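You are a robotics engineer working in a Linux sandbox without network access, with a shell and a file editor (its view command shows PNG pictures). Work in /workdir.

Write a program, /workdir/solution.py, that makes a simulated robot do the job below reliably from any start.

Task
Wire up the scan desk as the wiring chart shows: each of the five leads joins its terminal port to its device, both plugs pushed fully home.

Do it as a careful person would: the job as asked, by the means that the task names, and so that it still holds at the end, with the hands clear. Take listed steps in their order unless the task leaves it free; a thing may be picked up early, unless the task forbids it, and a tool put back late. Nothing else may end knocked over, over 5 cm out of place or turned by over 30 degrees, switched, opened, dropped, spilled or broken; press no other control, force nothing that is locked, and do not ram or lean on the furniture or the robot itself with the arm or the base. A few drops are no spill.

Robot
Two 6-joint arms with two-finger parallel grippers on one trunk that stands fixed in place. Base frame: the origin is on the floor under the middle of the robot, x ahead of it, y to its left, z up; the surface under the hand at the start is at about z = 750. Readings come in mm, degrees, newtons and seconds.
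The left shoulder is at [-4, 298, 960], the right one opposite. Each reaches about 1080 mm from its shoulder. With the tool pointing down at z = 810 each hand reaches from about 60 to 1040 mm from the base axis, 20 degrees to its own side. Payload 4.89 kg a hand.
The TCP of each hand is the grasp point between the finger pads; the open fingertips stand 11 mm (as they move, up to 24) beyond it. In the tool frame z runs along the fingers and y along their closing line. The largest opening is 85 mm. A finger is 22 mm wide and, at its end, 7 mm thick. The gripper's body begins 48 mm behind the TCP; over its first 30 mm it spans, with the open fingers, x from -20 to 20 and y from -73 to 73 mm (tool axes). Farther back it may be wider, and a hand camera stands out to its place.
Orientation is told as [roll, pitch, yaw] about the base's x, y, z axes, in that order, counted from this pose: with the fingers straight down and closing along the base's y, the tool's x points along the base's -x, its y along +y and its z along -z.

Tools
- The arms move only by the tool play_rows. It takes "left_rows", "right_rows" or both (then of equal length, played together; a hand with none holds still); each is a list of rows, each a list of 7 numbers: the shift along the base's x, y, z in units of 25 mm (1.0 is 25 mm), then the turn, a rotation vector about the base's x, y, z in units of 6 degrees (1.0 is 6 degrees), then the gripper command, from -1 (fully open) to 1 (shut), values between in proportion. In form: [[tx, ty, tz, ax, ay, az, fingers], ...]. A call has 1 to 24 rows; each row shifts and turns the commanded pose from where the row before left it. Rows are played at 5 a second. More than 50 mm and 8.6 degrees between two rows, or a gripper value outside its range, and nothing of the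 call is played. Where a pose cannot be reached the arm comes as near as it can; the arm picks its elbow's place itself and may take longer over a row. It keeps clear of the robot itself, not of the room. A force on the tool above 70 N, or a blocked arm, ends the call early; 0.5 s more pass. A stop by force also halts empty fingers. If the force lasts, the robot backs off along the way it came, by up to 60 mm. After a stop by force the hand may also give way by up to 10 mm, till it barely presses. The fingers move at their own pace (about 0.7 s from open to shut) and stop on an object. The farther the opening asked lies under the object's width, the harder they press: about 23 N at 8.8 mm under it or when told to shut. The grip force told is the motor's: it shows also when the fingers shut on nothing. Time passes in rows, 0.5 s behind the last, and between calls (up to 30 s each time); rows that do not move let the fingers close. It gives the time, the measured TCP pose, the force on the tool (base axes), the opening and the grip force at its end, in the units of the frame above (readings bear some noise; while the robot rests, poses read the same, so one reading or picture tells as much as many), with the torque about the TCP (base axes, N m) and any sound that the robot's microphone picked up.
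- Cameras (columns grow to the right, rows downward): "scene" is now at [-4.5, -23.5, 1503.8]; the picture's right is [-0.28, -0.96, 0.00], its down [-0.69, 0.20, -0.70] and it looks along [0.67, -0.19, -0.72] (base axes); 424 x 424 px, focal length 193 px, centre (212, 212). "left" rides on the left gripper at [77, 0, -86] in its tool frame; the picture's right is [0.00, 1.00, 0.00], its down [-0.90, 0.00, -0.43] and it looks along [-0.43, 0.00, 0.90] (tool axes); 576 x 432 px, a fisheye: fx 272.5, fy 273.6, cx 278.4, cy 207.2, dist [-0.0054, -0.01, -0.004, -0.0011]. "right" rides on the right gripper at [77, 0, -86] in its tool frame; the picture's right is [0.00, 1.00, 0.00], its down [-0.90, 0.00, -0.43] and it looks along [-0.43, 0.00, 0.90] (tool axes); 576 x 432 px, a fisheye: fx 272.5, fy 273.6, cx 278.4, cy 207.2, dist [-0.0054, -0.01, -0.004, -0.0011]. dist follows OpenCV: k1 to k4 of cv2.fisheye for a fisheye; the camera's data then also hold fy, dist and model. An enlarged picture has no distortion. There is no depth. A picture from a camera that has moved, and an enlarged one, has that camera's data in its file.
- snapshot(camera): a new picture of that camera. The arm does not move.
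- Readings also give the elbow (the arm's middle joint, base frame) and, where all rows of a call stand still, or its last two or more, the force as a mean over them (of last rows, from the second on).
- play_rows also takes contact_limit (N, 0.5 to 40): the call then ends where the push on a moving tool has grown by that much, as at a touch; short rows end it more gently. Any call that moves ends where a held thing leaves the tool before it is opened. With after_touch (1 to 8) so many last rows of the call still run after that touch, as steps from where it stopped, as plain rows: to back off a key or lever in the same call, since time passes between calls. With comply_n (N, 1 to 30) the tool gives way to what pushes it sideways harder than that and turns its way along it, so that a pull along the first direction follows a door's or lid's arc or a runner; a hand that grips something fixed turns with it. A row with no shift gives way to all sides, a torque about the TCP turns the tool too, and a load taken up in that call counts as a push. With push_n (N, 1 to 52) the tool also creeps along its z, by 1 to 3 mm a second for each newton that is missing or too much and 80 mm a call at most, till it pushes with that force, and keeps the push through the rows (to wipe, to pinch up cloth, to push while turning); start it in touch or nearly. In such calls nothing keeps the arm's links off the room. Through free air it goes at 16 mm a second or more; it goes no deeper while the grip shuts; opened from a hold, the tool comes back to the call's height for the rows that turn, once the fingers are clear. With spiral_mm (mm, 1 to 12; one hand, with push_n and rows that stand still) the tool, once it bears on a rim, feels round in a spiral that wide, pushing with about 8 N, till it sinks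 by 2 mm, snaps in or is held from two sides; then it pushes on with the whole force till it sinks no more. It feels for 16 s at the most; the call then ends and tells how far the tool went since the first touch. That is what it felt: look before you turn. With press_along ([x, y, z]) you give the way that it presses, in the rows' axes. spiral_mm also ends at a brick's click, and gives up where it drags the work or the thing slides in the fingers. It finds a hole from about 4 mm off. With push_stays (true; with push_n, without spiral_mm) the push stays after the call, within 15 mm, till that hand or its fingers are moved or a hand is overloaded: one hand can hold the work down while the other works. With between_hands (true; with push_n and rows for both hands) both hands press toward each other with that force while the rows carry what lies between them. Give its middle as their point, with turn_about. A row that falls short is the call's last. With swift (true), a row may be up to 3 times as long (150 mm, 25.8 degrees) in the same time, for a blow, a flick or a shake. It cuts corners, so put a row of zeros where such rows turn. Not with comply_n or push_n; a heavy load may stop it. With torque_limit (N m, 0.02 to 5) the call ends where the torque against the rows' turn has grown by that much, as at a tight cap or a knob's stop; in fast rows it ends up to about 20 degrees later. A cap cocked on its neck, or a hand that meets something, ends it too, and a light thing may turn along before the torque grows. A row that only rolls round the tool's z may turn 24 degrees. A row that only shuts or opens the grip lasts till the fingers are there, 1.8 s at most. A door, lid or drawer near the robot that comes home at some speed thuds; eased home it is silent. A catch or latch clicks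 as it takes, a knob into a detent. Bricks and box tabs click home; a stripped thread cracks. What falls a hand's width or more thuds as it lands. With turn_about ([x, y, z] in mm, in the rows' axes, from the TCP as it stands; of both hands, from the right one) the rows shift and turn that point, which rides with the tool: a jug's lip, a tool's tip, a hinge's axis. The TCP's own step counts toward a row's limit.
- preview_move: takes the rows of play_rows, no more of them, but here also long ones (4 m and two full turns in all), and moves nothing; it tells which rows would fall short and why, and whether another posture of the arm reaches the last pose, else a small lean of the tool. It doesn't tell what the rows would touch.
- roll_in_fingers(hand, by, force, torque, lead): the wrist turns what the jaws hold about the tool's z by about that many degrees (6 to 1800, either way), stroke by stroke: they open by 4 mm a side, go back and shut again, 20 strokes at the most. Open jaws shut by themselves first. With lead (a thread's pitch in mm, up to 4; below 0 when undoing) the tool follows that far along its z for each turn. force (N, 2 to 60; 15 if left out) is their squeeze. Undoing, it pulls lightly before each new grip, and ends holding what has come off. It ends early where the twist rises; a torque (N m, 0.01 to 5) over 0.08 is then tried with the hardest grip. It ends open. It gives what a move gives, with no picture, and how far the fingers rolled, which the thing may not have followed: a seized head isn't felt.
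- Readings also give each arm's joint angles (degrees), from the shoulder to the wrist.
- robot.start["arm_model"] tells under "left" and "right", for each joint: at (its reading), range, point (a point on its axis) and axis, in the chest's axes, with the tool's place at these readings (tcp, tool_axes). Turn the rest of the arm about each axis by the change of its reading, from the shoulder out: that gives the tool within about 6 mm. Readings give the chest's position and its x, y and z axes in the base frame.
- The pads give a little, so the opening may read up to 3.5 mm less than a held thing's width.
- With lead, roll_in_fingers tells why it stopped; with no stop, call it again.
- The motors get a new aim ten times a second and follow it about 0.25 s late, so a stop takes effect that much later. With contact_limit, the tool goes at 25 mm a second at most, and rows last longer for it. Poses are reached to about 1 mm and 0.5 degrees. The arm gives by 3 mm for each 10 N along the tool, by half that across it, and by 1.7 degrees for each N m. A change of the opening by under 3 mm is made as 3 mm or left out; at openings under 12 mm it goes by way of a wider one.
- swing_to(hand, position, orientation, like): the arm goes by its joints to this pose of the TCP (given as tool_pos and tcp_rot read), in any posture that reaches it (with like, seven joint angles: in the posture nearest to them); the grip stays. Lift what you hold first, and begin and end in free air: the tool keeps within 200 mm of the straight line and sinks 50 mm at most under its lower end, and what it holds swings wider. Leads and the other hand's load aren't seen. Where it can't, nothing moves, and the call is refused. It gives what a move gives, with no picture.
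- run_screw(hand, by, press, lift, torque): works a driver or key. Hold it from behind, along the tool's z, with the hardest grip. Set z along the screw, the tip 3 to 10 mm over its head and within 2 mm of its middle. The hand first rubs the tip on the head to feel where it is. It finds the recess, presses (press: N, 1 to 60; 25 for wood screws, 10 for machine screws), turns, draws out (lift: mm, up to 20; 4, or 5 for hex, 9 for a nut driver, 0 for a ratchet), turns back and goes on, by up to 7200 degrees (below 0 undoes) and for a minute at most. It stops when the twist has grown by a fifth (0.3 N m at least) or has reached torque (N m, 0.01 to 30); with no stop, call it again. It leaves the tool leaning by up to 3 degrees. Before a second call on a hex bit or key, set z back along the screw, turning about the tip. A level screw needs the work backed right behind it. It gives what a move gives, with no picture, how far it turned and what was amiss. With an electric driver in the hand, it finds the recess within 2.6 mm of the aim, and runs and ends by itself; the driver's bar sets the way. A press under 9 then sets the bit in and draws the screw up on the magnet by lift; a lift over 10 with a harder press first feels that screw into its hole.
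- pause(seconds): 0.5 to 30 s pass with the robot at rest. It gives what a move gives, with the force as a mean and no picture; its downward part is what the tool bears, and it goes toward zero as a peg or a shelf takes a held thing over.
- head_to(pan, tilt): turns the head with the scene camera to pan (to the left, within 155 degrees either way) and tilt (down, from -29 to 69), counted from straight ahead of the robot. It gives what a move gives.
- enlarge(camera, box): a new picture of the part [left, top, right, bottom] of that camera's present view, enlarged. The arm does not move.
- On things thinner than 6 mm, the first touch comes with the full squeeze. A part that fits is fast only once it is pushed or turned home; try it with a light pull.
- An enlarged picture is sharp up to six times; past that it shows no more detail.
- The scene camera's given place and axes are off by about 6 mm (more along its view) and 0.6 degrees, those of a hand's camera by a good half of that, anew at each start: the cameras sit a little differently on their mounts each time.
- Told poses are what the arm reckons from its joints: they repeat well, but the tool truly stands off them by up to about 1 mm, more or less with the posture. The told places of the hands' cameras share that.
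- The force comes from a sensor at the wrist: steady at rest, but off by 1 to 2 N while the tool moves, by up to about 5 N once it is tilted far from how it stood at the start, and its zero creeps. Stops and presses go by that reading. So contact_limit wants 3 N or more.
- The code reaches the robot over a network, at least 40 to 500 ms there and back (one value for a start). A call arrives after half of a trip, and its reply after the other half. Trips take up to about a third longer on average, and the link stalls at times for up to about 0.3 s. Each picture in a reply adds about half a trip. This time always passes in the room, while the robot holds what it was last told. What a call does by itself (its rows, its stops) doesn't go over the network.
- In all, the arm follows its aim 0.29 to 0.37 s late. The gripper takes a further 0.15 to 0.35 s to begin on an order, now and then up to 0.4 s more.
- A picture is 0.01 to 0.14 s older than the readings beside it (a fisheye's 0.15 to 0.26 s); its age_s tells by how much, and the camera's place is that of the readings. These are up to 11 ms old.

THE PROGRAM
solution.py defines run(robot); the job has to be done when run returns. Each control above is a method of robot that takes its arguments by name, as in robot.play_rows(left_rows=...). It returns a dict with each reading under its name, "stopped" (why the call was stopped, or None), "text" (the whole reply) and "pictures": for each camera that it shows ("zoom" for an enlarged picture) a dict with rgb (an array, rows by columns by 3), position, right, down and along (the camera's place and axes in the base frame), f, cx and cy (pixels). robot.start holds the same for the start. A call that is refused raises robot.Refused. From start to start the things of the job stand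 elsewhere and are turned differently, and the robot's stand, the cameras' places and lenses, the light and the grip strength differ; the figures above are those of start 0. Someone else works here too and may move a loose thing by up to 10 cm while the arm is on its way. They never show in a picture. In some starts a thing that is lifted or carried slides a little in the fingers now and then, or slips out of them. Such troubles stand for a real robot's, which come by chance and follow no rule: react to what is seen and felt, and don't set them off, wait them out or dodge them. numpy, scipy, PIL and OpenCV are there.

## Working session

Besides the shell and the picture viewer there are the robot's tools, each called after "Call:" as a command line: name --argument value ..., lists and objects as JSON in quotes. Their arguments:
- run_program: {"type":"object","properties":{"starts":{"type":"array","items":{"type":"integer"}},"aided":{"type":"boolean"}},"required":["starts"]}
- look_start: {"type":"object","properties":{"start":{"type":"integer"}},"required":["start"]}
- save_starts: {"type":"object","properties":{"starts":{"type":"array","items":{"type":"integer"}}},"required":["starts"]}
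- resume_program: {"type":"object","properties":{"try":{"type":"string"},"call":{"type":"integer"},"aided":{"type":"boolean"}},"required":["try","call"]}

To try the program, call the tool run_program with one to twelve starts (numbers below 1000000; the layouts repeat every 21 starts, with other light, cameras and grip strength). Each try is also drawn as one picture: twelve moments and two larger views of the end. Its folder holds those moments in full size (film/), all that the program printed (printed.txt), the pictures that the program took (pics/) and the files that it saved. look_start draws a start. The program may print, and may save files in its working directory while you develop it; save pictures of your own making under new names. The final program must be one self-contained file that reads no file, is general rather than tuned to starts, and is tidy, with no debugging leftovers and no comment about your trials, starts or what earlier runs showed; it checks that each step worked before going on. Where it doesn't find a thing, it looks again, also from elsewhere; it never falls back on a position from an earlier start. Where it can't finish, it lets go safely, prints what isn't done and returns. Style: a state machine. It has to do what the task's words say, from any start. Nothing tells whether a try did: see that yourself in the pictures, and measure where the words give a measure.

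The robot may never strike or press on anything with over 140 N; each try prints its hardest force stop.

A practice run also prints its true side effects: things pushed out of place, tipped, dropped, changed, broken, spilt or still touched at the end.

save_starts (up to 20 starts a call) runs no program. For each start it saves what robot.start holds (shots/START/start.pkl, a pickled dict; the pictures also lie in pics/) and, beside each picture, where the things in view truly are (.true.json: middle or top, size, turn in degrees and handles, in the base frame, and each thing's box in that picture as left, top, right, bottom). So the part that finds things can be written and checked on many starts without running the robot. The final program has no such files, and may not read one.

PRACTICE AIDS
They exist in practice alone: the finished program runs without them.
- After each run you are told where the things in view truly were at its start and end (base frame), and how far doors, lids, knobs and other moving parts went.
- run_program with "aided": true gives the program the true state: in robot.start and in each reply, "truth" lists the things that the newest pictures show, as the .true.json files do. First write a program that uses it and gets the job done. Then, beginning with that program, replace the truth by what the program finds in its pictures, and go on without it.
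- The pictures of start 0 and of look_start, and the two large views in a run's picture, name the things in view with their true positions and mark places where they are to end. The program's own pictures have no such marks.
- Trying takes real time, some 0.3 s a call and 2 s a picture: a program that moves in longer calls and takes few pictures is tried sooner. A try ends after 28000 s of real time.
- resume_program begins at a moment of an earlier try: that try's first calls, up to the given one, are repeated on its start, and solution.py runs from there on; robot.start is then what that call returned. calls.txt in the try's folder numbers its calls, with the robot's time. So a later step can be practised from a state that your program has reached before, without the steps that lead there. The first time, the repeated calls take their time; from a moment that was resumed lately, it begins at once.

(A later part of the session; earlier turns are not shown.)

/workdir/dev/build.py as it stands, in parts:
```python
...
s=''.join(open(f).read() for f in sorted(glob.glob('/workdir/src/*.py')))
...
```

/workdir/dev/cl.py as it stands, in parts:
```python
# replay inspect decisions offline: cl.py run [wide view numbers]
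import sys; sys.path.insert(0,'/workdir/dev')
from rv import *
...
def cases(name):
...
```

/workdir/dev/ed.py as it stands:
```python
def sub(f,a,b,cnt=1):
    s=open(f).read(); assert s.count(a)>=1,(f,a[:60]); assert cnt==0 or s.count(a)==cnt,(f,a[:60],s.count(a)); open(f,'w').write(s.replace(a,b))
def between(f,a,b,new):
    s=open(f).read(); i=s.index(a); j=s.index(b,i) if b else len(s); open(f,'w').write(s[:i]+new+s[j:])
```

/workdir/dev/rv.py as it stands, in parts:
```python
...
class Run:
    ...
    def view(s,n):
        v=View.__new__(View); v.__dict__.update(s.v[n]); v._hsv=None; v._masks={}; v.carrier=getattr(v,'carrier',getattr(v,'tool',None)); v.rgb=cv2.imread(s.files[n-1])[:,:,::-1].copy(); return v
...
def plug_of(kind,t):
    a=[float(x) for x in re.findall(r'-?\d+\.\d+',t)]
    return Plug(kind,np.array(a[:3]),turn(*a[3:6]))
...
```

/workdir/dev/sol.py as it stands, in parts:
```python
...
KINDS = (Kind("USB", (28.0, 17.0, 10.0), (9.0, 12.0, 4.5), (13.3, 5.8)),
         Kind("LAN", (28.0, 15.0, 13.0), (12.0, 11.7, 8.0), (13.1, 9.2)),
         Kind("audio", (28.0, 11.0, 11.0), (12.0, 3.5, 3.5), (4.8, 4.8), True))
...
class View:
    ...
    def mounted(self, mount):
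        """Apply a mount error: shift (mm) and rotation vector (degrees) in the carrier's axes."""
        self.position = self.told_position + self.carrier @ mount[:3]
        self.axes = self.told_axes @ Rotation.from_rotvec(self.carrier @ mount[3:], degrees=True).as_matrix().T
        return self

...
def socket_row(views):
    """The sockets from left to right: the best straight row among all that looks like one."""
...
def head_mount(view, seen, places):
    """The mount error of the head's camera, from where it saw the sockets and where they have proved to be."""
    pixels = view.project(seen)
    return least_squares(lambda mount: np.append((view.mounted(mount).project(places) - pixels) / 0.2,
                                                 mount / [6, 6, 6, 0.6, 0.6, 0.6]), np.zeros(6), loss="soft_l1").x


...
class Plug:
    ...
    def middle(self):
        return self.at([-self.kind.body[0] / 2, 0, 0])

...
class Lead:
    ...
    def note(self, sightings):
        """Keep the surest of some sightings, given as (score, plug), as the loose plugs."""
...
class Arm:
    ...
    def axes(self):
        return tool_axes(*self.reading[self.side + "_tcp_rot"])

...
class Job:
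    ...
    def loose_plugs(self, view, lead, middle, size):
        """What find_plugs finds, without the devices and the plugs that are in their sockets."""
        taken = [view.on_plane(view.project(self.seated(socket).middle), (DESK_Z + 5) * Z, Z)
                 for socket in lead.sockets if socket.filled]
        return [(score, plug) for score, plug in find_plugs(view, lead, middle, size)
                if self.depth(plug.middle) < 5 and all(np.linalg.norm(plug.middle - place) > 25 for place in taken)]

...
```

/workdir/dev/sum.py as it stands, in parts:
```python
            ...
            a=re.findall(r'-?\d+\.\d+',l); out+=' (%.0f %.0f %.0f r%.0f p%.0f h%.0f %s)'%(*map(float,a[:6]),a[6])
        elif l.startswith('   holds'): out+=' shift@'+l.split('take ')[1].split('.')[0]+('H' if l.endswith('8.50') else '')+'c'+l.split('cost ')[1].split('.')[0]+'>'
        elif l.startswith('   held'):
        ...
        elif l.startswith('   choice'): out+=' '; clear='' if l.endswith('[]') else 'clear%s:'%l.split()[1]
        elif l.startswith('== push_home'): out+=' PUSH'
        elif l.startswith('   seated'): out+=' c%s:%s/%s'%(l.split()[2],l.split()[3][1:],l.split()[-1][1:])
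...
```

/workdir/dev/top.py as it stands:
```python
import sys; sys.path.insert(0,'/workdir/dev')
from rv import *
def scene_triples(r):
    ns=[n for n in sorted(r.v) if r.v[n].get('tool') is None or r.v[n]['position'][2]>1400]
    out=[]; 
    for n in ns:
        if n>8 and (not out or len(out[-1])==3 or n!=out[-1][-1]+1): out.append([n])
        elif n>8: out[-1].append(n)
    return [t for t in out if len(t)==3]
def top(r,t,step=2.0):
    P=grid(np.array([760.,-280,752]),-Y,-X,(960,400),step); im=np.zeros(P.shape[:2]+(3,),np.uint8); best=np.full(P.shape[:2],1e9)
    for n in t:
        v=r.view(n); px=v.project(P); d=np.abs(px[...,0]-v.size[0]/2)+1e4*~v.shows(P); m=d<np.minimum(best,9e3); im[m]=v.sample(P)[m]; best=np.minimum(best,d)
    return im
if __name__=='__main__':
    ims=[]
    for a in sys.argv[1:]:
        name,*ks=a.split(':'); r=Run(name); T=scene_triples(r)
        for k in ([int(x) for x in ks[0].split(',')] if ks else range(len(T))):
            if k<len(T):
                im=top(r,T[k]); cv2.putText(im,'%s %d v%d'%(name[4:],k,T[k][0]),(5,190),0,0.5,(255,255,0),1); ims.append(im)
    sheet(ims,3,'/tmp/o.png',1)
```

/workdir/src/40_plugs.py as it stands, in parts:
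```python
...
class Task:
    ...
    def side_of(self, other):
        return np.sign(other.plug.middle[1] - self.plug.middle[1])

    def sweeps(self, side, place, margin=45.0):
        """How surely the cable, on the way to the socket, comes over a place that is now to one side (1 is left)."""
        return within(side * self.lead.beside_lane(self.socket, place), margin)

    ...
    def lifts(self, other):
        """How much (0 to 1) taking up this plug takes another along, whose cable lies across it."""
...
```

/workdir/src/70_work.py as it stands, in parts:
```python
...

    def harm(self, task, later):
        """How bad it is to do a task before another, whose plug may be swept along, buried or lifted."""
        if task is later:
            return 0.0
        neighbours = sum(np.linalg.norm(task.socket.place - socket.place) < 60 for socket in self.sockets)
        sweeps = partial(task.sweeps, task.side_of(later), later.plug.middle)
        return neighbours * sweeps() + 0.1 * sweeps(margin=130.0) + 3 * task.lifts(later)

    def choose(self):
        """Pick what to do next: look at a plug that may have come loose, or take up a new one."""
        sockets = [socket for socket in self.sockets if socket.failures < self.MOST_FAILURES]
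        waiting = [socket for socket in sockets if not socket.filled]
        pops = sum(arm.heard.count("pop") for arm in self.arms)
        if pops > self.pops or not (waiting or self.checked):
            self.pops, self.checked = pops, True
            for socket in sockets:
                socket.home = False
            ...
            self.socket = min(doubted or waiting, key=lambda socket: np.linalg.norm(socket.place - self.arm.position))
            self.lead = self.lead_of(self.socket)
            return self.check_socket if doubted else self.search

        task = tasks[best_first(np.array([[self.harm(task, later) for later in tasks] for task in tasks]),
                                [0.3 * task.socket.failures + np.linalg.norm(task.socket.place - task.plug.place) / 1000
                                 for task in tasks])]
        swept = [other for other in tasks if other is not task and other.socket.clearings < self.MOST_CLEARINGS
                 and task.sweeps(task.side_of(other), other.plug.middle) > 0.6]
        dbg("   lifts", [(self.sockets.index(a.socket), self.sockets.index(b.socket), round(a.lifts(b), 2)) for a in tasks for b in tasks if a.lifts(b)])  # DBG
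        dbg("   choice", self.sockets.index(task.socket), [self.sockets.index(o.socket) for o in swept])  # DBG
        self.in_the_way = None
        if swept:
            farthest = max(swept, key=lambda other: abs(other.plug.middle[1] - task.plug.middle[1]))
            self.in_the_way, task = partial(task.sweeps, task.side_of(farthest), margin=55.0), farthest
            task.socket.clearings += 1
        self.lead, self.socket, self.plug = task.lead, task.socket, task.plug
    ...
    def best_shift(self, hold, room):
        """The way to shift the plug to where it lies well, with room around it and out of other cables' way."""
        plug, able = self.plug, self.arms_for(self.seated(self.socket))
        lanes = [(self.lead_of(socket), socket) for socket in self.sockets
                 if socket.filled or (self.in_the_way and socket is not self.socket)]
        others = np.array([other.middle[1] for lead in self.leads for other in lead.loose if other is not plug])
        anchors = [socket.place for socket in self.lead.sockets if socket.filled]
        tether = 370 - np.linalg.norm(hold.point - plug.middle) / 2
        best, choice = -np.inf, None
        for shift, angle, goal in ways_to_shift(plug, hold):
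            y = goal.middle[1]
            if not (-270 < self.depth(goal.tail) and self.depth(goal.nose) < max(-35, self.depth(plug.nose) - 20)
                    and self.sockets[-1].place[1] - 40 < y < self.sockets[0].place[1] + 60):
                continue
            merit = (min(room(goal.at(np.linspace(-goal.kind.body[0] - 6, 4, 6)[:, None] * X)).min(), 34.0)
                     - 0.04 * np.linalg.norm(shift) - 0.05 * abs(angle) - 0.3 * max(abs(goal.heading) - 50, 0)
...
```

View /tmp/o.png

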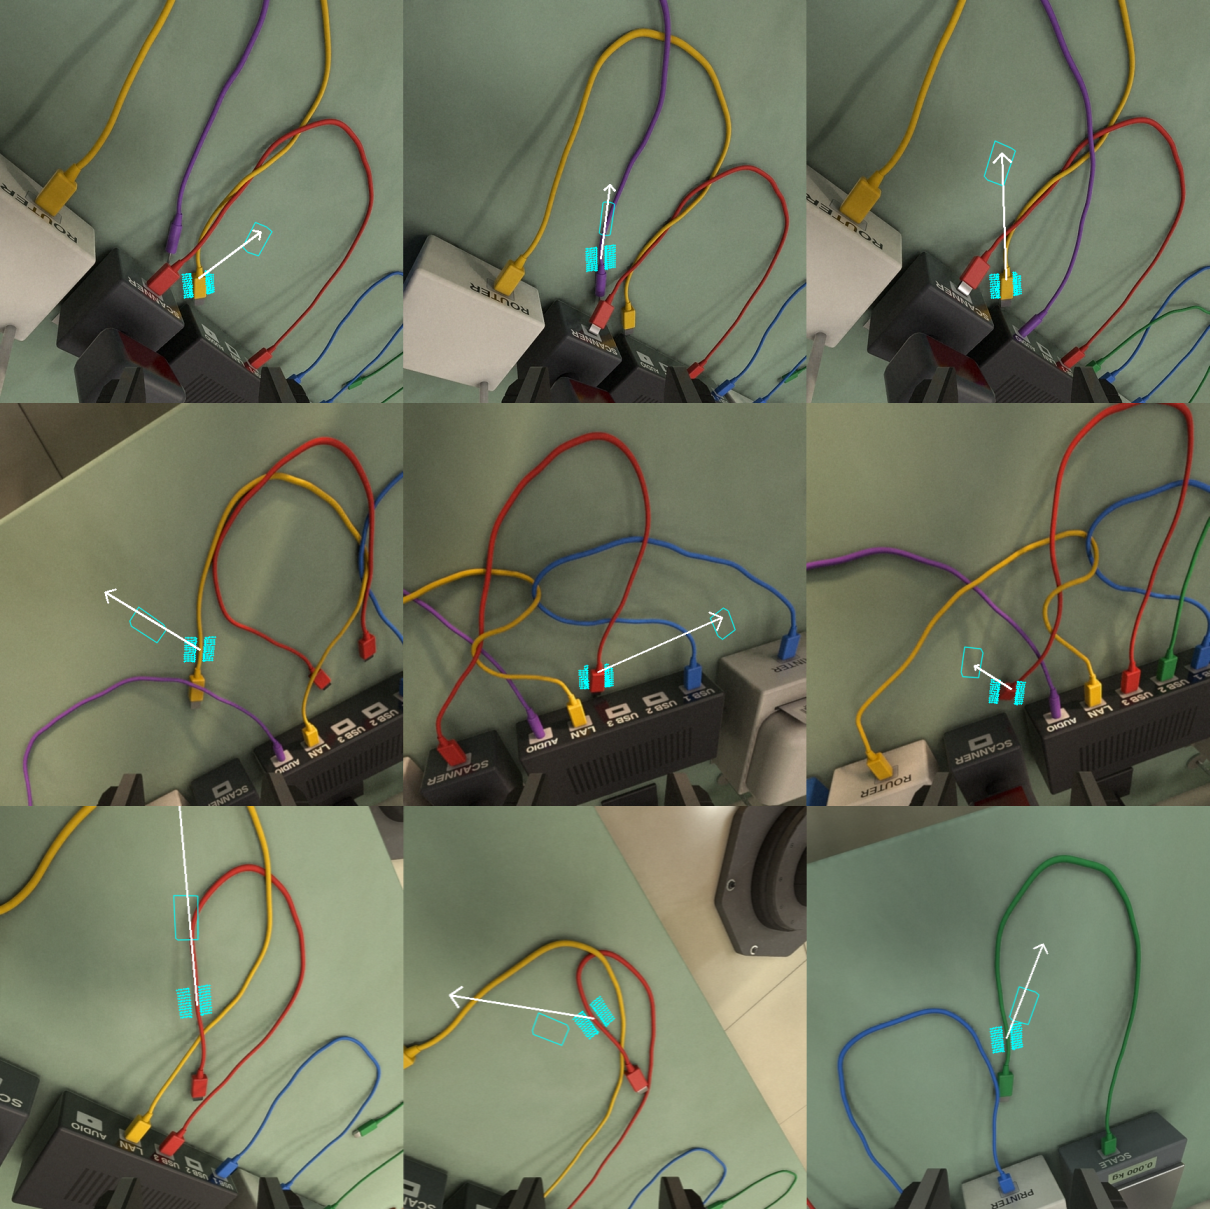

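```bash
cd /workdir && python - <<'E'
import sys; sys.path.insert(0,'/workdir/dev')
from ed import *
f='src/70_work.py'
sub(f,"        others = np.array([other.middle[1] for lead in self.leads for other in lead.loose if other is not plug])\n","        others = np.array([other.middle[1] for lead in self.leads for other in lead.loose if other is not plug]\n                          + [socket.place[1] for socket in self.sockets if socket.filled])\n")
E
python dev/build.py lib; cat > dev/od.py <<'E'
import sys,time,types; sys.path.insert(0,'/workdir/dev')
from cl import *
from top import scene_triples,top
L=[]; sol.dbg=lambda *a:L.append(a)
ims=[]
for a in sys.argv[1:]:
    name,k=a.split(':'); k=int(k)
    r,job,*_=next(cases(name)); places=np.array([s.place for s in job.sockets])
    first=[r.view(n) for n in (1,2,3)]; rough=[s.place for s in socket_row(first)]
    carrier=first[1].axes.T.copy(); first[1].carrier=carrier; m=head_mount(first[1],rough,places)
    job.strips=[r.view(n) for n in scene_triples(r)[k]]
    for v in job.strips: v.carrier=carrier; v.mounted(m)
    job.pops=0; job.checked=False
    for arm in job.arms: arm.heard=''
    t=time.time()
    for lead in job.leads:
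        lead.note([item for view, y in zip(job.strips, job.STRIPS) for item in job.loose_plugs(view, lead, np.array([760.0, y]), (400, 480))])
    t1=time.time()-t
    out=''; 
    fits=[l for l in r.log if l.startswith('   fit')][0]; p=plug_of(KINDS[0],fits[fits.index('('):]); err=min((q.place-p.place for ld in job.leads for q in ld.loose),key=np.linalg.norm)
    for step in range(20):
        if all(s.filled for s in job.sockets): break
        L.clear(); t=time.time(); job.choose()
        if step==0: out+='t%.1f,%.1f '%(t1,time.time()-t)+str([l for l in L if 'lifts' in l[0]][0][1]).replace(' ','')+' '
        i=job.sockets.index(job.socket)
        if job.in_the_way:
            y=min((y for y in np.arange(-700,200,5.) if job.in_the_way([0,y,0])==0),key=lambda y:abs(y-job.plug.middle[1])); out+=' park%d(%+.0f)'%(i,y-job.plug.middle[1]); job.plug.place[1]+=y-job.plug.middle[1]
        else: job.socket.filled=job.socket.home=True; job.lead.loose=[p for p in job.lead.loose if p is not job.plug]; out+=' %d'%i
    print(name[4:],'err',err[:2].round(),out)
E
python dev/od.py $(for i in 0 1 2 3 4 5 6 7 8 9 10; do echo 015_start$i:0; done) $(for i in 11 12 13 14 15 16 17 18 19 20; do echo 016_start$i:0; done)
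```

```text
start0 err [0. 0.] t6.5,0.1 [(8,6,0.36)]  9 0 2 park6(-60) 8 park5(-91) 7 4 3 1 5 6
start1 err [ 1. -1.] t6.1,0.1 []  9 1 5 8 7 4 2 6 3 0
start2 err [ 1. -1.] t6.0,0.2 [(5,7,0.4)]  1 2 4 9 0 3 park6(-44) 8 park5(-60) 7 5 6
start3 err [-0. -1.] t5.8,0.1 []  0 9 5 1 park6(-21) 8 7 4 2 3 6
start4 err [1. 0.] t5.9,0.1 [(7,5,0.29),(6,8,0.26)]  9 2 1 park6(-91) 8 5 7 4 6 3 0
start5 err [1. 0.] t6.0,0.1 []  0 9 2 park6(-143) 8 park5(-139) 7 4 5 3 1 6
start6 err [0. 1.] t6.1,0.1 []  9 2 1 4 0 3 park6(-41) 8 park5(-84) 7 5 6
start7 err [0. 1.] t5.7,0.1 [(6,8,0.12)]  8 2 0 1 4 9 3 park5(-89) 7 5 6
start8 err [ 2. -1.] t6.1,0.2 []  2 1 9 4 8 0 3 park5(-78) 7 5 6
start9 err [ 0. -0.] t6.2,0.1 [(7,5,0.2),(6,8,0.26)]  1 9 0 2 park6(-152) 8 park5(-151) 7 4 5 3 6
start10 err [0. 1.] t6.2,0.1 [(6,8,0.3)]  0 9 1 5 park6(-139) 8 7 4 2 3 6
start11 err [0. 1.] t6.1,0.1 []  9 5 8 0 7 4 1 2 6 3
start12 err [ 1. -1.] t6.1,0.1 [(5,7,0.13)]  1 2 9 park6(-83) 8 park5(-134) 7 4 5 6 3 0
start13 err [2. 1.] t6.1,0.1 [(8,6,0.42),(8,9,0.12)]  1 9 5 0 2 park8(+150) 6 8 7 4 3
start14 err [-0.  1.] t6.6,0.1 [(5,7,0.4)]  0 1 9 2 park6(-54) 8 park5(-131) 7 4 5 3 6
start15 err [ 0. -0.] t6.2,0.1 []  9 0 1 park6(-151) 8 5 6 7 2 4 3
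start16 err [ 1. -0.] t6.3,0.1 []  9 5 0 1 park6(-59) 8 6 7 2 4 3
start17 err [ 3. -1.] t6.4,0.1 [(5,7,0.25),(8,6,0.26)]  9 2 0 park3(+70) 1 park6(-101) 8 park5(-97) 7 4 5 3 6
start18 err [ 2. -2.] t6.2,0.1 []  9 1 5 0 2 park6(-38) 8 7 4 6 3
start19 err [-0. -0.] t6.5,0.1 []  1 9 2 0 park6(-36) 8 park5(-96) 7 4 5 6 3
start20 err [ 0. -1.] t6.4,0.1 [(8,6,0.28)]  9 5 0 7 4 2 1 3 park6(-32) 8 6
```

```bash
cd /workdir && python - <<'E'
import sys; sys.path.insert(0,'/workdir/dev')
from ed import *
f='src/70_work.py'
between(f,'    def harm(self','    def choose','''    def harm(self, task, later):
        """How bad it is to do a task before another, whose plug may have to be moved away first, or is lifted along."""
        if task is later:
            return 0.0
        neighbours = sum(np.linalg.norm(task.socket.place - socket.place) < 60 for socket in self.sockets)
        swept, near = (task.sweeps(task.side_of(later), later.plug.middle, margin) for margin in (45.0, 130.0))
        return swept * (neighbours + 3 * later.lifts(task)) + (1 - swept) * 3 * task.lifts(later) + 0.1 * near

''')
sub('src/40_plugs.py','def sweeps(self, side, place, margin=45.0):','def sweeps(self, side, place, margin):')
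sub(f,'task.sweeps(task.side_of(other), other.plug.middle) > 0.6]','task.sweeps(task.side_of(other), other.plug.middle, 45.0) > 0.6]')
s=open('dev/sum.py').read()
s=s.replace("elif l.startswith('== push_home')","elif l.startswith('== search'): out+=' SEARCH'\n        elif l.startswith('== push_home')")
s=s.replace("l.split('cost ')[1].split('.')[0]+'>'","l.split('cost ')[1].split('.')[0]+('L' if abs(float(l.split('[')[1].split()[0]))>5 else '')+'>'")
open('dev/sum.py','w').write(s)
E
python dev/build.py lib; python dev/od.py 016_start13:0 016_start17:0 015_start2:0 015_start4:0; python dev/build.py dev; python -m pyflakes solution.py 2>&1 | head; cp -r src dev/src_017
```

```text
start13 err [2. 1.] t6.3,0.2 [(8,6,0.42),(8,9,0.12)]  1 9 5 0 park6(-90) 8 7 4 2 6 3
start17 err [ 3. -1.] t6.3,0.2 [(5,7,0.25),(8,6,0.26)]  9 2 0 park3(+70) 1 park6(-101) 8 park5(-97) 7 4 5 3 6
start2 err [ 1. -1.] t6.0,0.2 [(5,7,0.4)]  1 2 4 9 0 3 park6(-44) 8 park5(-60) 7 5 6
start4 err [1. 0.] t5.9,0.2 [(7,5,0.29),(6,8,0.26)]  9 2 1 5 park6(-91) 8 7 4 6 3 0
python3.13: No module named pyflakes
```

```bash
cd /workdir && cat > dev/lint.py <<'E'
import ast,builtins,symtable,re,sys
src=open('/workdir/solution.py').read(); tree=ast.parse(src); top=symtable.symtable(src,'s','exec')
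glob={s.get_name() for s in top.get_symbols() if s.is_assigned() or s.is_imported() or s.is_namespace()}
def walk(t):
    for s in t.get_symbols():
        n=s.get_name()
        if s.is_global() and s.is_referenced() and n not in glob and not hasattr(builtins,n): print('undefined',t.get_name(),n)
        if t.get_type()=='function' and s.is_local() and not s.is_referenced() and n not in('_','self') and not n.startswith('.') and not any(n in [x.get_name() for x in c.get_symbols()] for c in t.get_children()): print('unused local',t.get_name(),n)
    for c in t.get_children(): walk(c)
walk(top)
defs={n.name for n in ast.walk(tree) if isinstance(n,(ast.FunctionDef,ast.ClassDef))}|{n.attr for n in ast.walk(tree) if isinstance(n,ast.Attribute) and isinstance(n.ctx,ast.Store)}
for c in ast.walk(tree):
    if isinstance(c,ast.ClassDef):
        for b in c.body:
            if isinstance(b,ast.AnnAssign): defs.add(b.target.id)
            if isinstance(b,ast.Assign): defs|={t.id for t in b.targets}
for n in ast.walk(tree):
    if isinstance(n,ast.Attribute) and isinstance(n.value,ast.Name) and n.value.id in('self','arm','hold','plug','lead','socket','task','view','goal','other') and n.attr not in defs: print('attr?',n.lineno,n.value.id,n.attr)
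loads={n.attr for n in ast.walk(tree) if isinstance(n,ast.Attribute) and isinstance(n.ctx,ast.Load)}|{n.id for n in ast.walk(tree) if isinstance(n,ast.Name) and isinstance(n.ctx,ast.Load)}
print('never read:',sorted(d for d in defs|glob if d not in loads and not d.startswith('__')))
print('long:',[i+1 for i,l in enumerate(src.split('\n')) if len(l)>120 and 'DBG' not in l and 'dbg' not in l])
E
python dev/lint.py
```

```text
unused local socket_candidates patch
unused local errors where
unused local errors mount
unused local chart_bars line
unused local chart_bars length
unused local rod angles
unused local body_corners height
unused local fit_plug lead
unused local residuals plug
unused local trace_cable lead
unused local genexpr colours
unused local cover tops
unused local cover line
unused local cover own_from
unused local working_holds axes
unused local play fingers
unused local loose_plugs taken
unused local survey row
unused local genexpr side
unused local dbg_play options
unused local dbg_truth lead
attr? 599 other max
attr? 1597 view __dict__
never read: ['dbg_keep', 'dbg_load']
long: [646, 777, 1367, 1587, 1593, 1597]
```

Call:
run_program --starts '[30,34,39,23,84,26,38,35,25,31,36,41]'

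```text
start 30: the program ran to its end; ended at 687 s after 483 calls; force stops 0; side effects: none; picture: runs/017_start30/film.png
truly, at the start (base frame, mm): green lead middle [711.0, 79.0, 752.0]; green plug middle [853.0, 65.0, 755.0], turned -109.0 degrees; green plug middle [831.0, 3.0, 755.0], turned -109.0 degrees; blue lead middle [696.0, -208.0, 752.0]; blue plug middle [795.0, -105.0, 755.0], turned -58.0 degrees; blue plug middle [830.0, -161.0, 755.0], turned -58.0 degrees; red lead middle [689.0, -282.0, 755.0]; red plug middle [825.0, -240.0, 755.0], turned -89.0 degrees; red plug middle [829.0, -307.0, 755.0], turned -89.0 degrees; yellow lead middle [695.0, -382.0, 754.0]; yellow plug middle [846.0, -358.0, 756.0], turned -90.0 degrees; yellow plug middle [823.0, -422.0, 757.0], turned -90.0 degrees; purple lead middle [718.0, -487.0, 753.0]; purple plug middle [859.0, -463.0, 755.0], turned -93.0 degrees; purple plug middle [857.0, -528.0, 755.0], turned -93.0 degrees
truly, at the end (base frame, mm): green lead middle [777.0, -78.0, 771.0]; green plug middle [900.0, 75.0, 793.0], turned -90.0 degrees; green plug middle [900.0, -235.0, 793.0], turned -90.0 degrees; blue lead middle [764.0, -125.0, 767.0]; blue plug middle [901.0, -70.0, 793.0], turned -90.0 degrees; blue plug middle [900.0, -190.0, 793.0], turned -90.0 degrees; red lead middle [764.0, -362.0, 767.0]; red plug middle [900.0, -280.0, 793.0], turned -90.0 degrees; red plug middle [900.0, -460.0, 793.0], turned -90.0 degrees; yellow lead middle [794.0, -412.0, 773.0]; yellow plug middle [902.0, -325.0, 793.0], turned -90.0 degrees; yellow plug middle [902.0, -567.0, 793.0], turned -91.0 degrees; purple lead middle [788.0, -541.0, 772.0]; purple plug middle [903.0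, -370.0, 793.0], turned -90.0 degrees; purple plug middle [903.0, -692.0, 793.0], turned -90.0 degrees

start 34: the program ran to its end; ended at 849 s after 569 calls; force stops 0; side effects: none; picture: runs/017_start34/film.png
truly, at the start (base frame, mm): green lead middle [700.0, -36.0, 753.0]; green plug middle [795.0, 72.0, 755.0], turned -57.0 degrees; green plug middle [831.0, 15.0, 755.0], turned -52.0 degrees; blue lead middle [708.0, -101.0, 754.0]; blue plug middle [854.0, -88.0, 755.0], turned -97.0 degrees; blue plug middle [837.0, -154.0, 755.0], turned -97.0 degrees; red lead middle [691.0, -203.0, 753.0]; red plug middle [830.0, -223.0, 755.0], turned -107.0 degrees; red plug middle [809.0, -285.0, 755.0], turned -109.0 degrees; yellow lead middle [668.0, -531.0, 755.0]; yellow plug middle [759.0, -420.0, 756.0], turned -61.0 degrees; yellow plug middle [801.0, -473.0, 756.0], turned -50.0 degrees; purple lead middle [650.0, -563.0, 753.0]; purple plug middle [786.0, -523.0, 756.0], turned -71.0 degrees; purple plug middle [792.0, -595.0, 756.0], turned -94.0 degrees
truly, at the end (base frame, mm): green lead middle [778.0, -83.0, 769.0]; green plug middle [901.0, 74.0, 793.0], turned -90.0 degrees; green plug middle [900.0, -235.0, 793.0], turned -90.0 degrees; blue lead middle [765.0, -147.0, 768.0]; blue plug middle [900.0, -70.0, 793.0], turned -90.0 degrees; blue plug middle [900.0, -190.0, 793.0], turned -90.0 degrees; red lead middle [778.0, -325.0, 769.0]; red plug middle [900.0, -461.0, 793.0], turned -90.0 degrees; yellow lead middle [769.0, -447.0, 766.0]; yellow plug middle [902.0, -325.0, 793.0], turned -90.0 degrees; yellow plug middle [902.0, -567.0, 793.0], turned -90.0 degrees; purple lead middle [779.0, -532.0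, 770.0]; purple plug middle [903.0, -370.0, 793.0], turned -90.0 degrees; purple plug middle [903.0, -692.0, 793.0], turned -90.0 degrees
carry: the left arm was stopped: stopped in row 7 (left hand): the held thing left the tool; the commanded pose is now the measured one
shift_plug: the right arm was stopped: stopped in row 6 (right hand): the held thing left the tool; the commanded pose is now the measured one

start 39: the program ran to its end; ended at 998 s after 559 calls; force stops 0; side effects: none; picture: runs/017_start39/film.png
truly, at the start (base frame, mm): green lead middle [582.0, -9.0, 746.0]; green plug middle [712.0, 47.0, 755.0], turned -80.0 degrees; green plug middle [723.0, -18.0, 755.0], turned -80.0 degrees; blue lead middle [665.0, -188.0, 753.0]; blue plug middle [764.0, -83.0, 755.0], turned -62.0 degrees; blue plug middle [796.0, -140.0, 755.0], turned -62.0 degrees; red lead middle [695.0, -313.0, 755.0]; red plug middle [812.0, -230.0, 755.0], turned -67.0 degrees; red plug middle [836.0, -290.0, 755.0], turned -69.0 degrees; yellow lead middle [673.0, -344.0, 754.0]; yellow plug middle [821.0, -385.0, 757.0], turned -107.0 degrees; yellow plug middle [776.0, -425.0, 756.0], turned -117.0 degrees; purple lead middle [638.0, -568.0, 752.0]; purple plug middle [782.0, -578.0, 755.0], turned -107.0 degrees; purple plug middle [763.0, -640.0, 755.0], turned -107.0 degrees
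truly, at the end (base frame, mm): green lead middle [778.0, -79.0, 768.0]; green plug middle [900.0, 75.0, 793.0], turned -90.0 degrees; green plug middle [901.0, -235.0, 793.0], turned -90.0 degrees; blue lead middle [794.0, -200.0, 769.0]; blue plug middle [900.0, -70.0, 793.0], turned -90.0 degrees; blue plug middle [901.0, -190.0, 793.0], turned -90.0 degrees; red lead middle [783.0, -314.0, 772.0]; red plug middle [900.0, -280.0, 793.0], turned -90.0 degrees; red plug middle [900.0, -460.0, 793.0], turned -90.0 degrees; yellow lead middle [799.0, -411.0, 771.0]; yellow plug middle [902.0, -325.0, 793.0], turned -89.0 degrees; yellow plug middle [903.0, -567.0, 793.0], turned -90.0 degrees; purple lead middle [780.0, -533.0, 769.0]; purple plug middle [903.0, -370.0, 793.0], turned -90.0 degrees; purple plug middle [903.0, -692.0, 793.0], turned -90.0 degrees
shift_plug: the fingers met something on their way down

start 23: the program ran to its end; ended at 834 s after 453 calls; force stops 0; side effects: none; picture: runs/017_start23/film.png
truly, at the start (base frame, mm): green lead middle [626.0, 85.0, 752.0]; green plug middle [768.0, 75.0, 755.0], turned -108.0 degrees; green plug middle [748.0, 12.0, 755.0], turned -108.0 degrees; blue lead middle [670.0, -68.0, 752.0]; blue plug middle [812.0, -83.0, 755.0], turned -109.0 degrees; blue plug middle [790.0, -145.0, 755.0], turned -109.0 degrees; red lead middle [692.0, -357.0, 753.0]; red plug middle [845.0, -325.0, 755.0], turned -91.0 degrees; red plug middle [813.0, -385.0, 756.0], turned -83.0 degrees; yellow lead middle [713.0, -413.0, 753.0]; yellow plug middle [848.0, -444.0, 756.0], turned -111.0 degrees; yellow plug middle [831.0, -503.0, 756.0], turned -112.0 degrees; purple lead middle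 [632.0, -623.0, 752.0]; purple plug middle [766.0, -570.0, 755.0], turned -81.0 degrees; purple plug middle [776.0, -634.0, 755.0], turned -81.0 degrees
truly, at the end (base frame, mm): green lead middle [777.0, -78.0, 771.0]; green plug middle [900.0, 75.0, 793.0], turned -90.0 degrees; green plug middle [901.0, -235.0, 793.0], turned -90.0 degrees; blue lead middle [765.0, -121.0, 767.0]; blue plug middle [900.0, -70.0, 793.0], turned -90.0 degrees; blue plug middle [901.0, -190.0, 793.0], turned -90.0 degrees; red lead middle [782.0, -332.0, 769.0]; red plug middle [900.0, -280.0, 793.0], turned -90.0 degrees; red plug middle [900.0, -460.0, 793.0], turned -90.0 degrees; yellow lead middle [770.0, -452.0, 767.0]; yellow plug middle [902.0, -325.0, 793.0], turned -90.0 degrees; yellow plug middle [903.0, -567.0, 793.0], turned -90.0 degrees; purple lead middle [779.0, -533.0, 769.0]; purple plug middle [903.0, -370.0, 793.0], turned -90.0 degrees; purple plug middle [903.0, -692.0, 793.0], turned -90.0 degrees

start 84: the program ran to its end; ended at 786 s after 477 calls; force stops 0; side effects: none; picture: runs/017_start84/film.png
truly, at the start (base frame, mm): green lead middle [646.0, -17.0, 752.0]; green plug middle [785.0, 14.0, 755.0], turned -91.0 degrees; green plug middle [784.0, -52.0, 755.0], turned -91.0 degrees; blue lead middle [724.0, -22.0, 756.0]; blue plug middle [869.0, -18.0, 755.0], turned -102.0 degrees; blue plug middle [856.0, -83.0, 755.0], turned -102.0 degrees; red lead middle [721.0, -179.0, 752.0]; red plug middle [860.0, -211.0, 755.0], turned -117.0 degrees; red plug middle [830.0, -270.0, 755.0], turned -117.0 degrees; yellow lead middle [704.0, -471.0, 752.0]; yellow plug middle [786.0, -363.0, 756.0], turned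 -60.0 degrees; yellow plug middle [846.0, -412.0, 756.0], turned -52.0 degrees; purple lead middle [700.0, -504.0, 754.0]; purple plug middle [844.0, -505.0, 756.0], turned -105.0 degrees; purple plug middle [828.0, -574.0, 755.0], turned -103.0 degrees
truly, at the end (base frame, mm): green lead middle [778.0, -28.0, 769.0]; green plug middle [900.0, 125.0, 793.0], turned -90.0 degrees; green plug middle [900.0, -185.0, 793.0], turned -90.0 degrees; blue lead middle [761.0, -91.0, 770.0]; blue plug middle [901.0, -20.0, 793.0], turned -90.0 degrees; blue plug middle [901.0, -140.0, 793.0], turned -90.0 degrees; red lead middle [765.0, -325.0, 768.0]; red plug middle [901.0, -230.0, 793.0], turned -90.0 degrees; red plug middle [900.0, -410.0, 793.0], turned -90.0 degrees; yellow lead middle [768.0, -400.0, 768.0]; yellow plug middle [903.0, -275.0, 793.0], turned -90.0 degrees; yellow plug middle [903.0, -517.0, 793.0], turned -90.0 degrees; purple lead middle [779.0, -484.0, 769.0]; purple plug middle [903.0, -320.0, 793.0], turned -90.0 degrees; purple plug middle [903.0, -642.0, 793.0], turned -90.0 degrees

start 26: the program ran to its end; ended at 772 s after 468 calls; force stops 0; side effects: none; picture: runs/017_start26/film.png
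truly, at the start (base frame, mm): green lead middle [600.0, -34.0, 749.0]; green plug middle [741.0, -27.0, 755.0], turned -101.0 degrees; green plug middle [729.0, -92.0, 755.0], turned -101.0 degrees; blue lead middle [704.0, -98.0, 754.0]; blue plug middle [850.0, -62.0, 755.0], turned -112.0 degrees; blue plug middle [825.0, -123.0, 755.0], turned -112.0 degrees; red lead middle [671.0, -254.0, 752.0]; red plug middle [820.0, -236.0, 755.0], turned -95.0 degrees; red plug middle [797.0, -302.0, 755.0], turned -95.0 degrees; yellow lead middle [722.0, -388.0, 752.0]; yellow plug middle [865.0, -366.0, 756.0], turned -91.0 degrees; yellow plug middle [858.0, -432.0, 756.0], turned -96.0 degrees; purple lead middle [601.0, -508.0, 749.0]; purple plug middle [740.0, -472.0, 755.0], turned -88.0 degrees; purple plug middle [742.0, -536.0, 755.0], turned -88.0 degrees
truly, at the end (base frame, mm): green lead middle [778.0, -79.0, 771.0]; green plug middle [900.0, 75.0, 793.0], turned -90.0 degrees; green plug middle [900.0, -235.0, 793.0], turned -90.0 degrees; blue lead middle [771.0, -169.0, 768.0]; blue plug middle [901.0, -70.0, 793.0], turned -90.0 degrees; blue plug middle [900.0, -190.0, 793.0], turned -90.0 degrees; red lead middle [765.0, -377.0, 768.0]; red plug middle [901.0, -280.0, 793.0], turned -90.0 degrees; red plug middle [900.0, -460.0, 793.0], turned -90.0 degrees; yellow lead middle [769.0, -450.0, 768.0]; yellow plug middle [903.0, -325.0, 793.0], turned -90.0 degrees; yellow plug middle [903.0, -567.0, 793.0], turned -90.0 degrees; purple lead middle [779.0, -534.0, 770.0]; purple plug middle [903.0, -370.0, 793.0], turned -89.0 degrees; purple plug middle [903.0, -692.0, 793.0], turned -90.0 degrees

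start 38: the program ran to its end; ended at 774 s after 474 calls; force stops 0; side effects: none; picture: runs/017_start38/film.png
truly, at the start (base frame, mm): green lead middle [608.0, -60.0, 751.0]; green plug middle [746.0, -24.0, 755.0], turned -89.0 degrees; green plug middle [747.0, -90.0, 755.0], turned -89.0 degrees; blue lead middle [705.0, -187.0, 752.0]; blue plug middle [833.0, -124.0, 755.0], turned -77.0 degrees; blue plug middle [847.0, -188.0, 755.0], turned -77.0 degrees; red lead middle [703.0, -354.0, 753.0]; red plug middle [799.0, -255.0, 755.0], turned -56.0 degrees; red plug middle [841.0, -302.0, 755.0], turned -63.0 degrees; yellow lead middle [697.0, -413.0, 753.0]; yellow plug middle [841.0, -408.0, 756.0], turned -101.0 degrees; yellow plug middle [825.0, -491.0, 756.0], turned -111.0 degrees; purple lead middle [647.0, -503.0, 754.0]; purple plug middle [773.0, -515.0, 755.0], turned -117.0 degrees; purple plug middle [783.0, -596.0, 755.0], turned -110.0 degrees
truly, at the end (base frame, mm): green lead middle [777.0, -78.0, 770.0]; green plug middle [901.0, 74.0, 793.0], turned -90.0 degrees; green plug middle [900.0, -235.0, 793.0], turned -90.0 degrees; blue lead middle [764.0, -140.0, 767.0]; blue plug middle [900.0, -70.0, 793.0], turned -90.0 degrees; blue plug middle [900.0, -190.0, 793.0], turned -90.0 degrees; red lead middle [785.0, -331.0, 770.0]; red plug middle [900.0, -280.0, 793.0], turned -90.0 degrees; yellow lead middle [769.0, -450.0, 767.0]; yellow plug middle [902.0, -325.0, 793.0], turned -90.0 degrees; yellow plug middle [902.0, -567.0, 793.0], turned -90.0 degrees; purple lead middle [779.0, -534.0, 769.0]; purple plug middle [903.0, -370.0, 793.0], turned -90.0 degrees; purple plug middle [903.0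, -692.0, 793.0], turned -90.0 degrees

start 35: the program ran to its end; ended at 782 s after 469 calls; force stops 0; side effects: none; picture: runs/017_start35/film.png
truly, at the start (base frame, mm): green lead middle [658.0, 41.0, 752.0]; green plug middle [800.0, 31.0, 755.0], turned -107.0 degrees; green plug middle [780.0, -32.0, 755.0], turned -107.0 degrees; blue lead middle [679.0, -118.0, 752.0]; blue plug middle [820.0, -97.0, 755.0], turned -95.0 degrees; blue plug middle [814.0, -162.0, 755.0], turned -95.0 degrees; red lead middle [706.0, -287.0, 753.0]; red plug middle [843.0, -247.0, 755.0], turned -89.0 degrees; red plug middle [846.0, -313.0, 756.0], turned -93.0 degrees; yellow lead middle [725.0, -322.0, 753.0]; yellow plug middle [858.0, -378.0, 756.0], turned -126.0 degrees; yellow plug middle [819.0, -431.0, 756.0], turned -126.0 degrees; purple lead middle [650.0, -570.0, 752.0]; purple plug middle [795.0, -560.0, 755.0], turned -99.0 degrees; purple plug middle [784.0, -625.0, 755.0], turned -99.0 degrees
truly, at the end (base frame, mm): green lead middle [777.0, -78.0, 771.0]; green plug middle [900.0, 75.0, 793.0], turned -90.0 degrees; green plug middle [900.0, -235.0, 793.0], turned -90.0 degrees; blue lead middle [764.0, -121.0, 767.0]; blue plug middle [900.0, -70.0, 793.0], turned -90.0 degrees; blue plug middle [901.0, -190.0, 793.0], turned -90.0 degrees; red lead middle [782.0, -331.0, 769.0]; red plug middle [901.0, -280.0, 793.0], turned -90.0 degrees; red plug middle [901.0, -460.0, 793.0], turned -90.0 degrees; yellow lead middle [770.0, -450.0, 767.0]; yellow plug middle [903.0, -325.0, 793.0], turned -90.0 degrees; yellow plug middle [902.0, -567.0, 793.0], turned -90.0 degrees; purple lead middle [779.0, -533.0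, 769.0]; purple plug middle [903.0, -370.0, 793.0], turned -90.0 degrees; purple plug middle [903.0, -692.0, 793.0], turned -90.0 degrees

start 25: the program ran to its end; ended at 694 s after 424 calls; force stops 0; side effects: none; picture: runs/017_start25/film.png
truly, at the start (base frame, mm): green lead middle [649.0, 134.0, 752.0]; green plug middle [785.0, 92.0, 755.0], turned -121.0 degrees; green plug middle [751.0, 35.0, 755.0], turned -121.0 degrees; blue lead middle [727.0, -87.0, 752.0]; blue plug middle [865.0, -48.0, 755.0], turned -88.0 degrees; blue plug middle [867.0, -114.0, 755.0], turned -88.0 degrees; red lead middle [677.0, -316.0, 752.0]; red plug middle [818.0, -294.0, 755.0], turned -68.0 degrees; yellow lead middle [617.0, -408.0, 753.0]; yellow plug middle [758.0, -360.0, 757.0], turned -82.0 degrees; yellow plug middle [757.0, -434.0, 757.0], turned -82.0 degrees; purple lead middle [696.0, -501.0, 752.0]; purple plug middle [839.0, -524.0, 755.0], turned -113.0 degrees; purple plug middle [814.0, -584.0, 755.0], turned -114.0 degrees
truly, at the end (base frame, mm): green lead middle [777.0, -84.0, 771.0]; green plug middle [900.0, 75.0, 793.0], turned -90.0 degrees; green plug middle [901.0, -235.0, 793.0], turned -90.0 degrees; blue lead middle [764.0, -134.0, 767.0]; blue plug middle [901.0, -70.0, 793.0], turned -90.0 degrees; blue plug middle [901.0, -190.0, 793.0], turned -90.0 degrees; red lead middle [765.0, -378.0, 769.0]; red plug middle [900.0, -460.0, 793.0], turned -90.0 degrees; yellow lead middle [769.0, -450.0, 767.0]; yellow plug middle [903.0, -325.0, 793.0], turned -90.0 degrees; yellow plug middle [903.0, -567.0, 793.0], turned -90.0 degrees; purple lead middle [779.0, -533.0, 770.0]; purple plug middle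 [903.0, -370.0, 793.0], turned -90.0 degrees; purple plug middle [903.0, -692.0, 793.0], turned -90.0 degrees

start 31: the program ran to its end; ended at 879 s after 502 calls; force stops 0; side effects: none; picture: runs/017_start31/film.png
truly, at the start (base frame, mm): green lead middle [711.0, 89.0, 752.0]; green plug middle [853.0, 76.0, 755.0], turned -108.0 degrees; green plug middle [832.0, 14.0, 755.0], turned -108.0 degrees; blue lead middle [684.0, -29.0, 754.0]; blue plug middle [818.0, -73.0, 755.0], turned -121.0 degrees; blue plug middle [786.0, -130.0, 755.0], turned -127.0 degrees; red lead middle [717.0, -217.0, 753.0]; red plug middle [854.0, -170.0, 755.0], turned -87.0 degrees; red plug middle [855.0, -236.0, 755.0], turned -88.0 degrees; yellow lead middle [662.0, -326.0, 754.0]; yellow plug middle [802.0, -303.0, 757.0], turned -96.0 degrees; yellow plug middle [801.0, -373.0, 757.0], turned -95.0 degrees; purple lead middle [712.0, -419.0, 753.0]; purple plug middle [857.0, -425.0, 755.0], turned -104.0 degrees; purple plug middle [839.0, -488.0, 755.0], turned -107.0 degrees
truly, at the end (base frame, mm): green lead middle [777.0, -28.0, 771.0]; green plug middle [900.0, 125.0, 793.0], turned -90.0 degrees; green plug middle [900.0, -185.0, 793.0], turned -90.0 degrees; blue lead middle [764.0, -71.0, 767.0]; blue plug middle [901.0, -20.0, 793.0], turned -90.0 degrees; blue plug middle [900.0, -140.0, 793.0], turned -90.0 degrees; red lead middle [776.0, -353.0, 766.0]; red plug middle [900.0, -230.0, 793.0], turned -90.0 degrees; red plug middle [901.0, -410.0, 793.0], turned -90.0 degrees; yellow lead middle [814.0, -460.0, 762.0]; yellow plug middle [902.0, -275.0, 793.0], turned -89.0 degrees; yellow plug middle [789.0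, -537.0, 761.0], turned -13.0 degrees; purple lead middle [790.0, -508.0, 768.0]; purple plug middle [903.0, -320.0, 793.0], turned -90.0 degrees; purple plug middle [903.0, -642.0, 793.0], turned -90.0 degrees
shift_plug: the plug can't be laid free
inspect: the right arm fell 93 mm short of its aim
overview: the right arm fell 428 mm short of its aim
overview: the right arm fell 413 mm short of its aim
overview: the right arm fell 403 mm short of its aim
overview: the right arm fell 397 mm short of its aim
overview: the right arm fell 394 mm short of its aim
recover: the right arm fell 38 mm short of its aim
finish: the right arm fell 390 mm short of its aim

start 36: the program ran to its end; ended at 909 s after 494 calls; force stops 0; side effects: none; picture: runs/017_start36/film.png
truly, at the start (base frame, mm): green lead middle [678.0, 90.0, 752.0]; green plug middle [816.0, 53.0, 755.0], turned -118.0 degrees; green plug middle [784.0, -5.0, 755.0], turned -118.0 degrees; blue lead middle [645.0, -74.0, 752.0]; blue plug middle [785.0, -96.0, 755.0], turned -112.0 degrees; blue plug middle [760.0, -157.0, 755.0], turned -112.0 degrees; red lead middle [728.0, -111.0, 754.0]; red plug middle [868.0, -129.0, 755.0], turned -108.0 degrees; red plug middle [848.0, -192.0, 755.0], turned -108.0 degrees; yellow lead middle [636.0, -305.0, 752.0]; yellow plug middle [779.0, -287.0, 756.0], turned -96.0 degrees; yellow plug middle [771.0, -353.0, 756.0], turned -96.0 degrees; purple lead middle [660.0, -506.0, 752.0]; purple plug middle [799.0, -465.0, 755.0], turned -87.0 degrees; purple plug middle [803.0, -530.0, 755.0], turned -87.0 degrees
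truly, at the end (base frame, mm): green lead middle [788.0, -108.0, 772.0]; green plug middle [901.0, 75.0, 793.0], turned -90.0 degrees; green plug middle [901.0, -235.0, 793.0], turned -90.0 degrees; blue lead middle [771.0, -158.0, 768.0]; blue plug middle [900.0, -70.0, 793.0], turned -90.0 degrees; blue plug middle [900.0, -190.0, 793.0], turned -90.0 degrees; red lead middle [770.0, -342.0, 769.0]; red plug middle [901.0, -280.0, 793.0], turned -90.0 degrees; red plug middle [901.0, -460.0, 793.0], turned -90.0 degrees; yellow lead middle [769.0, -450.0, 767.0]; yellow plug middle [903.0, -325.0, 793.0], turned -90.0 degrees; yellow plug middle [903.0, -567.0, 793.0], turned -90.0 degrees; purple lead middle [779.0, -534.0, 769.0]; purple plug middle [903.0, -370.0, 793.0], turned -90.0 degrees; purple plug middle [903.0, -692.0, 793.0], turned -90.0 degrees

start 41: the program ran to its end; ended at 691 s after 464 calls; force stops 0; side effects: none; picture: runs/017_start41/film.png
truly, at the start (base frame, mm): green lead middle [717.0, -14.0, 752.0]; green plug middle [839.0, 56.0, 755.0], turned -76.0 degrees; green plug middle [861.0, -7.0, 755.0], turned -74.0 degrees; blue lead middle [729.0, -42.0, 754.0]; blue plug middle [869.0, -65.0, 755.0], turned -111.0 degrees; blue plug middle [847.0, -114.0, 755.0], turned -100.0 degrees; red lead middle [723.0, -310.0, 752.0]; red plug middle [814.0, -201.0, 755.0], turned -53.0 degrees; red plug middle [854.0, -254.0, 755.0], turned -53.0 degrees; yellow lead middle [676.0, -478.0, 752.0]; yellow plug middle [817.0, -444.0, 756.0], turned -90.0 degrees; yellow plug middle [817.0, -510.0, 756.0], turned -89.0 degrees; purple lead middle [655.0, -553.0, 754.0]; purple plug middle [790.0, -584.0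, 755.0], turned -118.0 degrees; purple plug middle [774.0, -646.0, 755.0], turned -110.0 degrees
truly, at the end (base frame, mm): green lead middle [777.0, -78.0, 770.0]; green plug middle [900.0, 75.0, 793.0], turned -90.0 degrees; green plug middle [900.0, -235.0, 793.0], turned -90.0 degrees; blue lead middle [764.0, -135.0, 767.0]; blue plug middle [900.0, -70.0, 793.0], turned -90.0 degrees; blue plug middle [900.0, -190.0, 793.0], turned -90.0 degrees; red lead middle [764.0, -376.0, 769.0]; yellow lead middle [769.0, -450.0, 767.0]; yellow plug middle [902.0, -325.0, 793.0], turned -90.0 degrees; yellow plug middle [903.0, -567.0, 793.0], turned -90.0 degrees; purple lead middle [779.0, -533.0, 770.0]; purple plug middle [903.0, -370.0, 793.0], turned -90.0 degrees; purple plug middle [903.0, -692.0, 793.0], turned -90.0 degrees
carry: the right arm was stopped: stopped in row 10 (right hand): the held thing left the tool; the commanded pose is now the measured one
```

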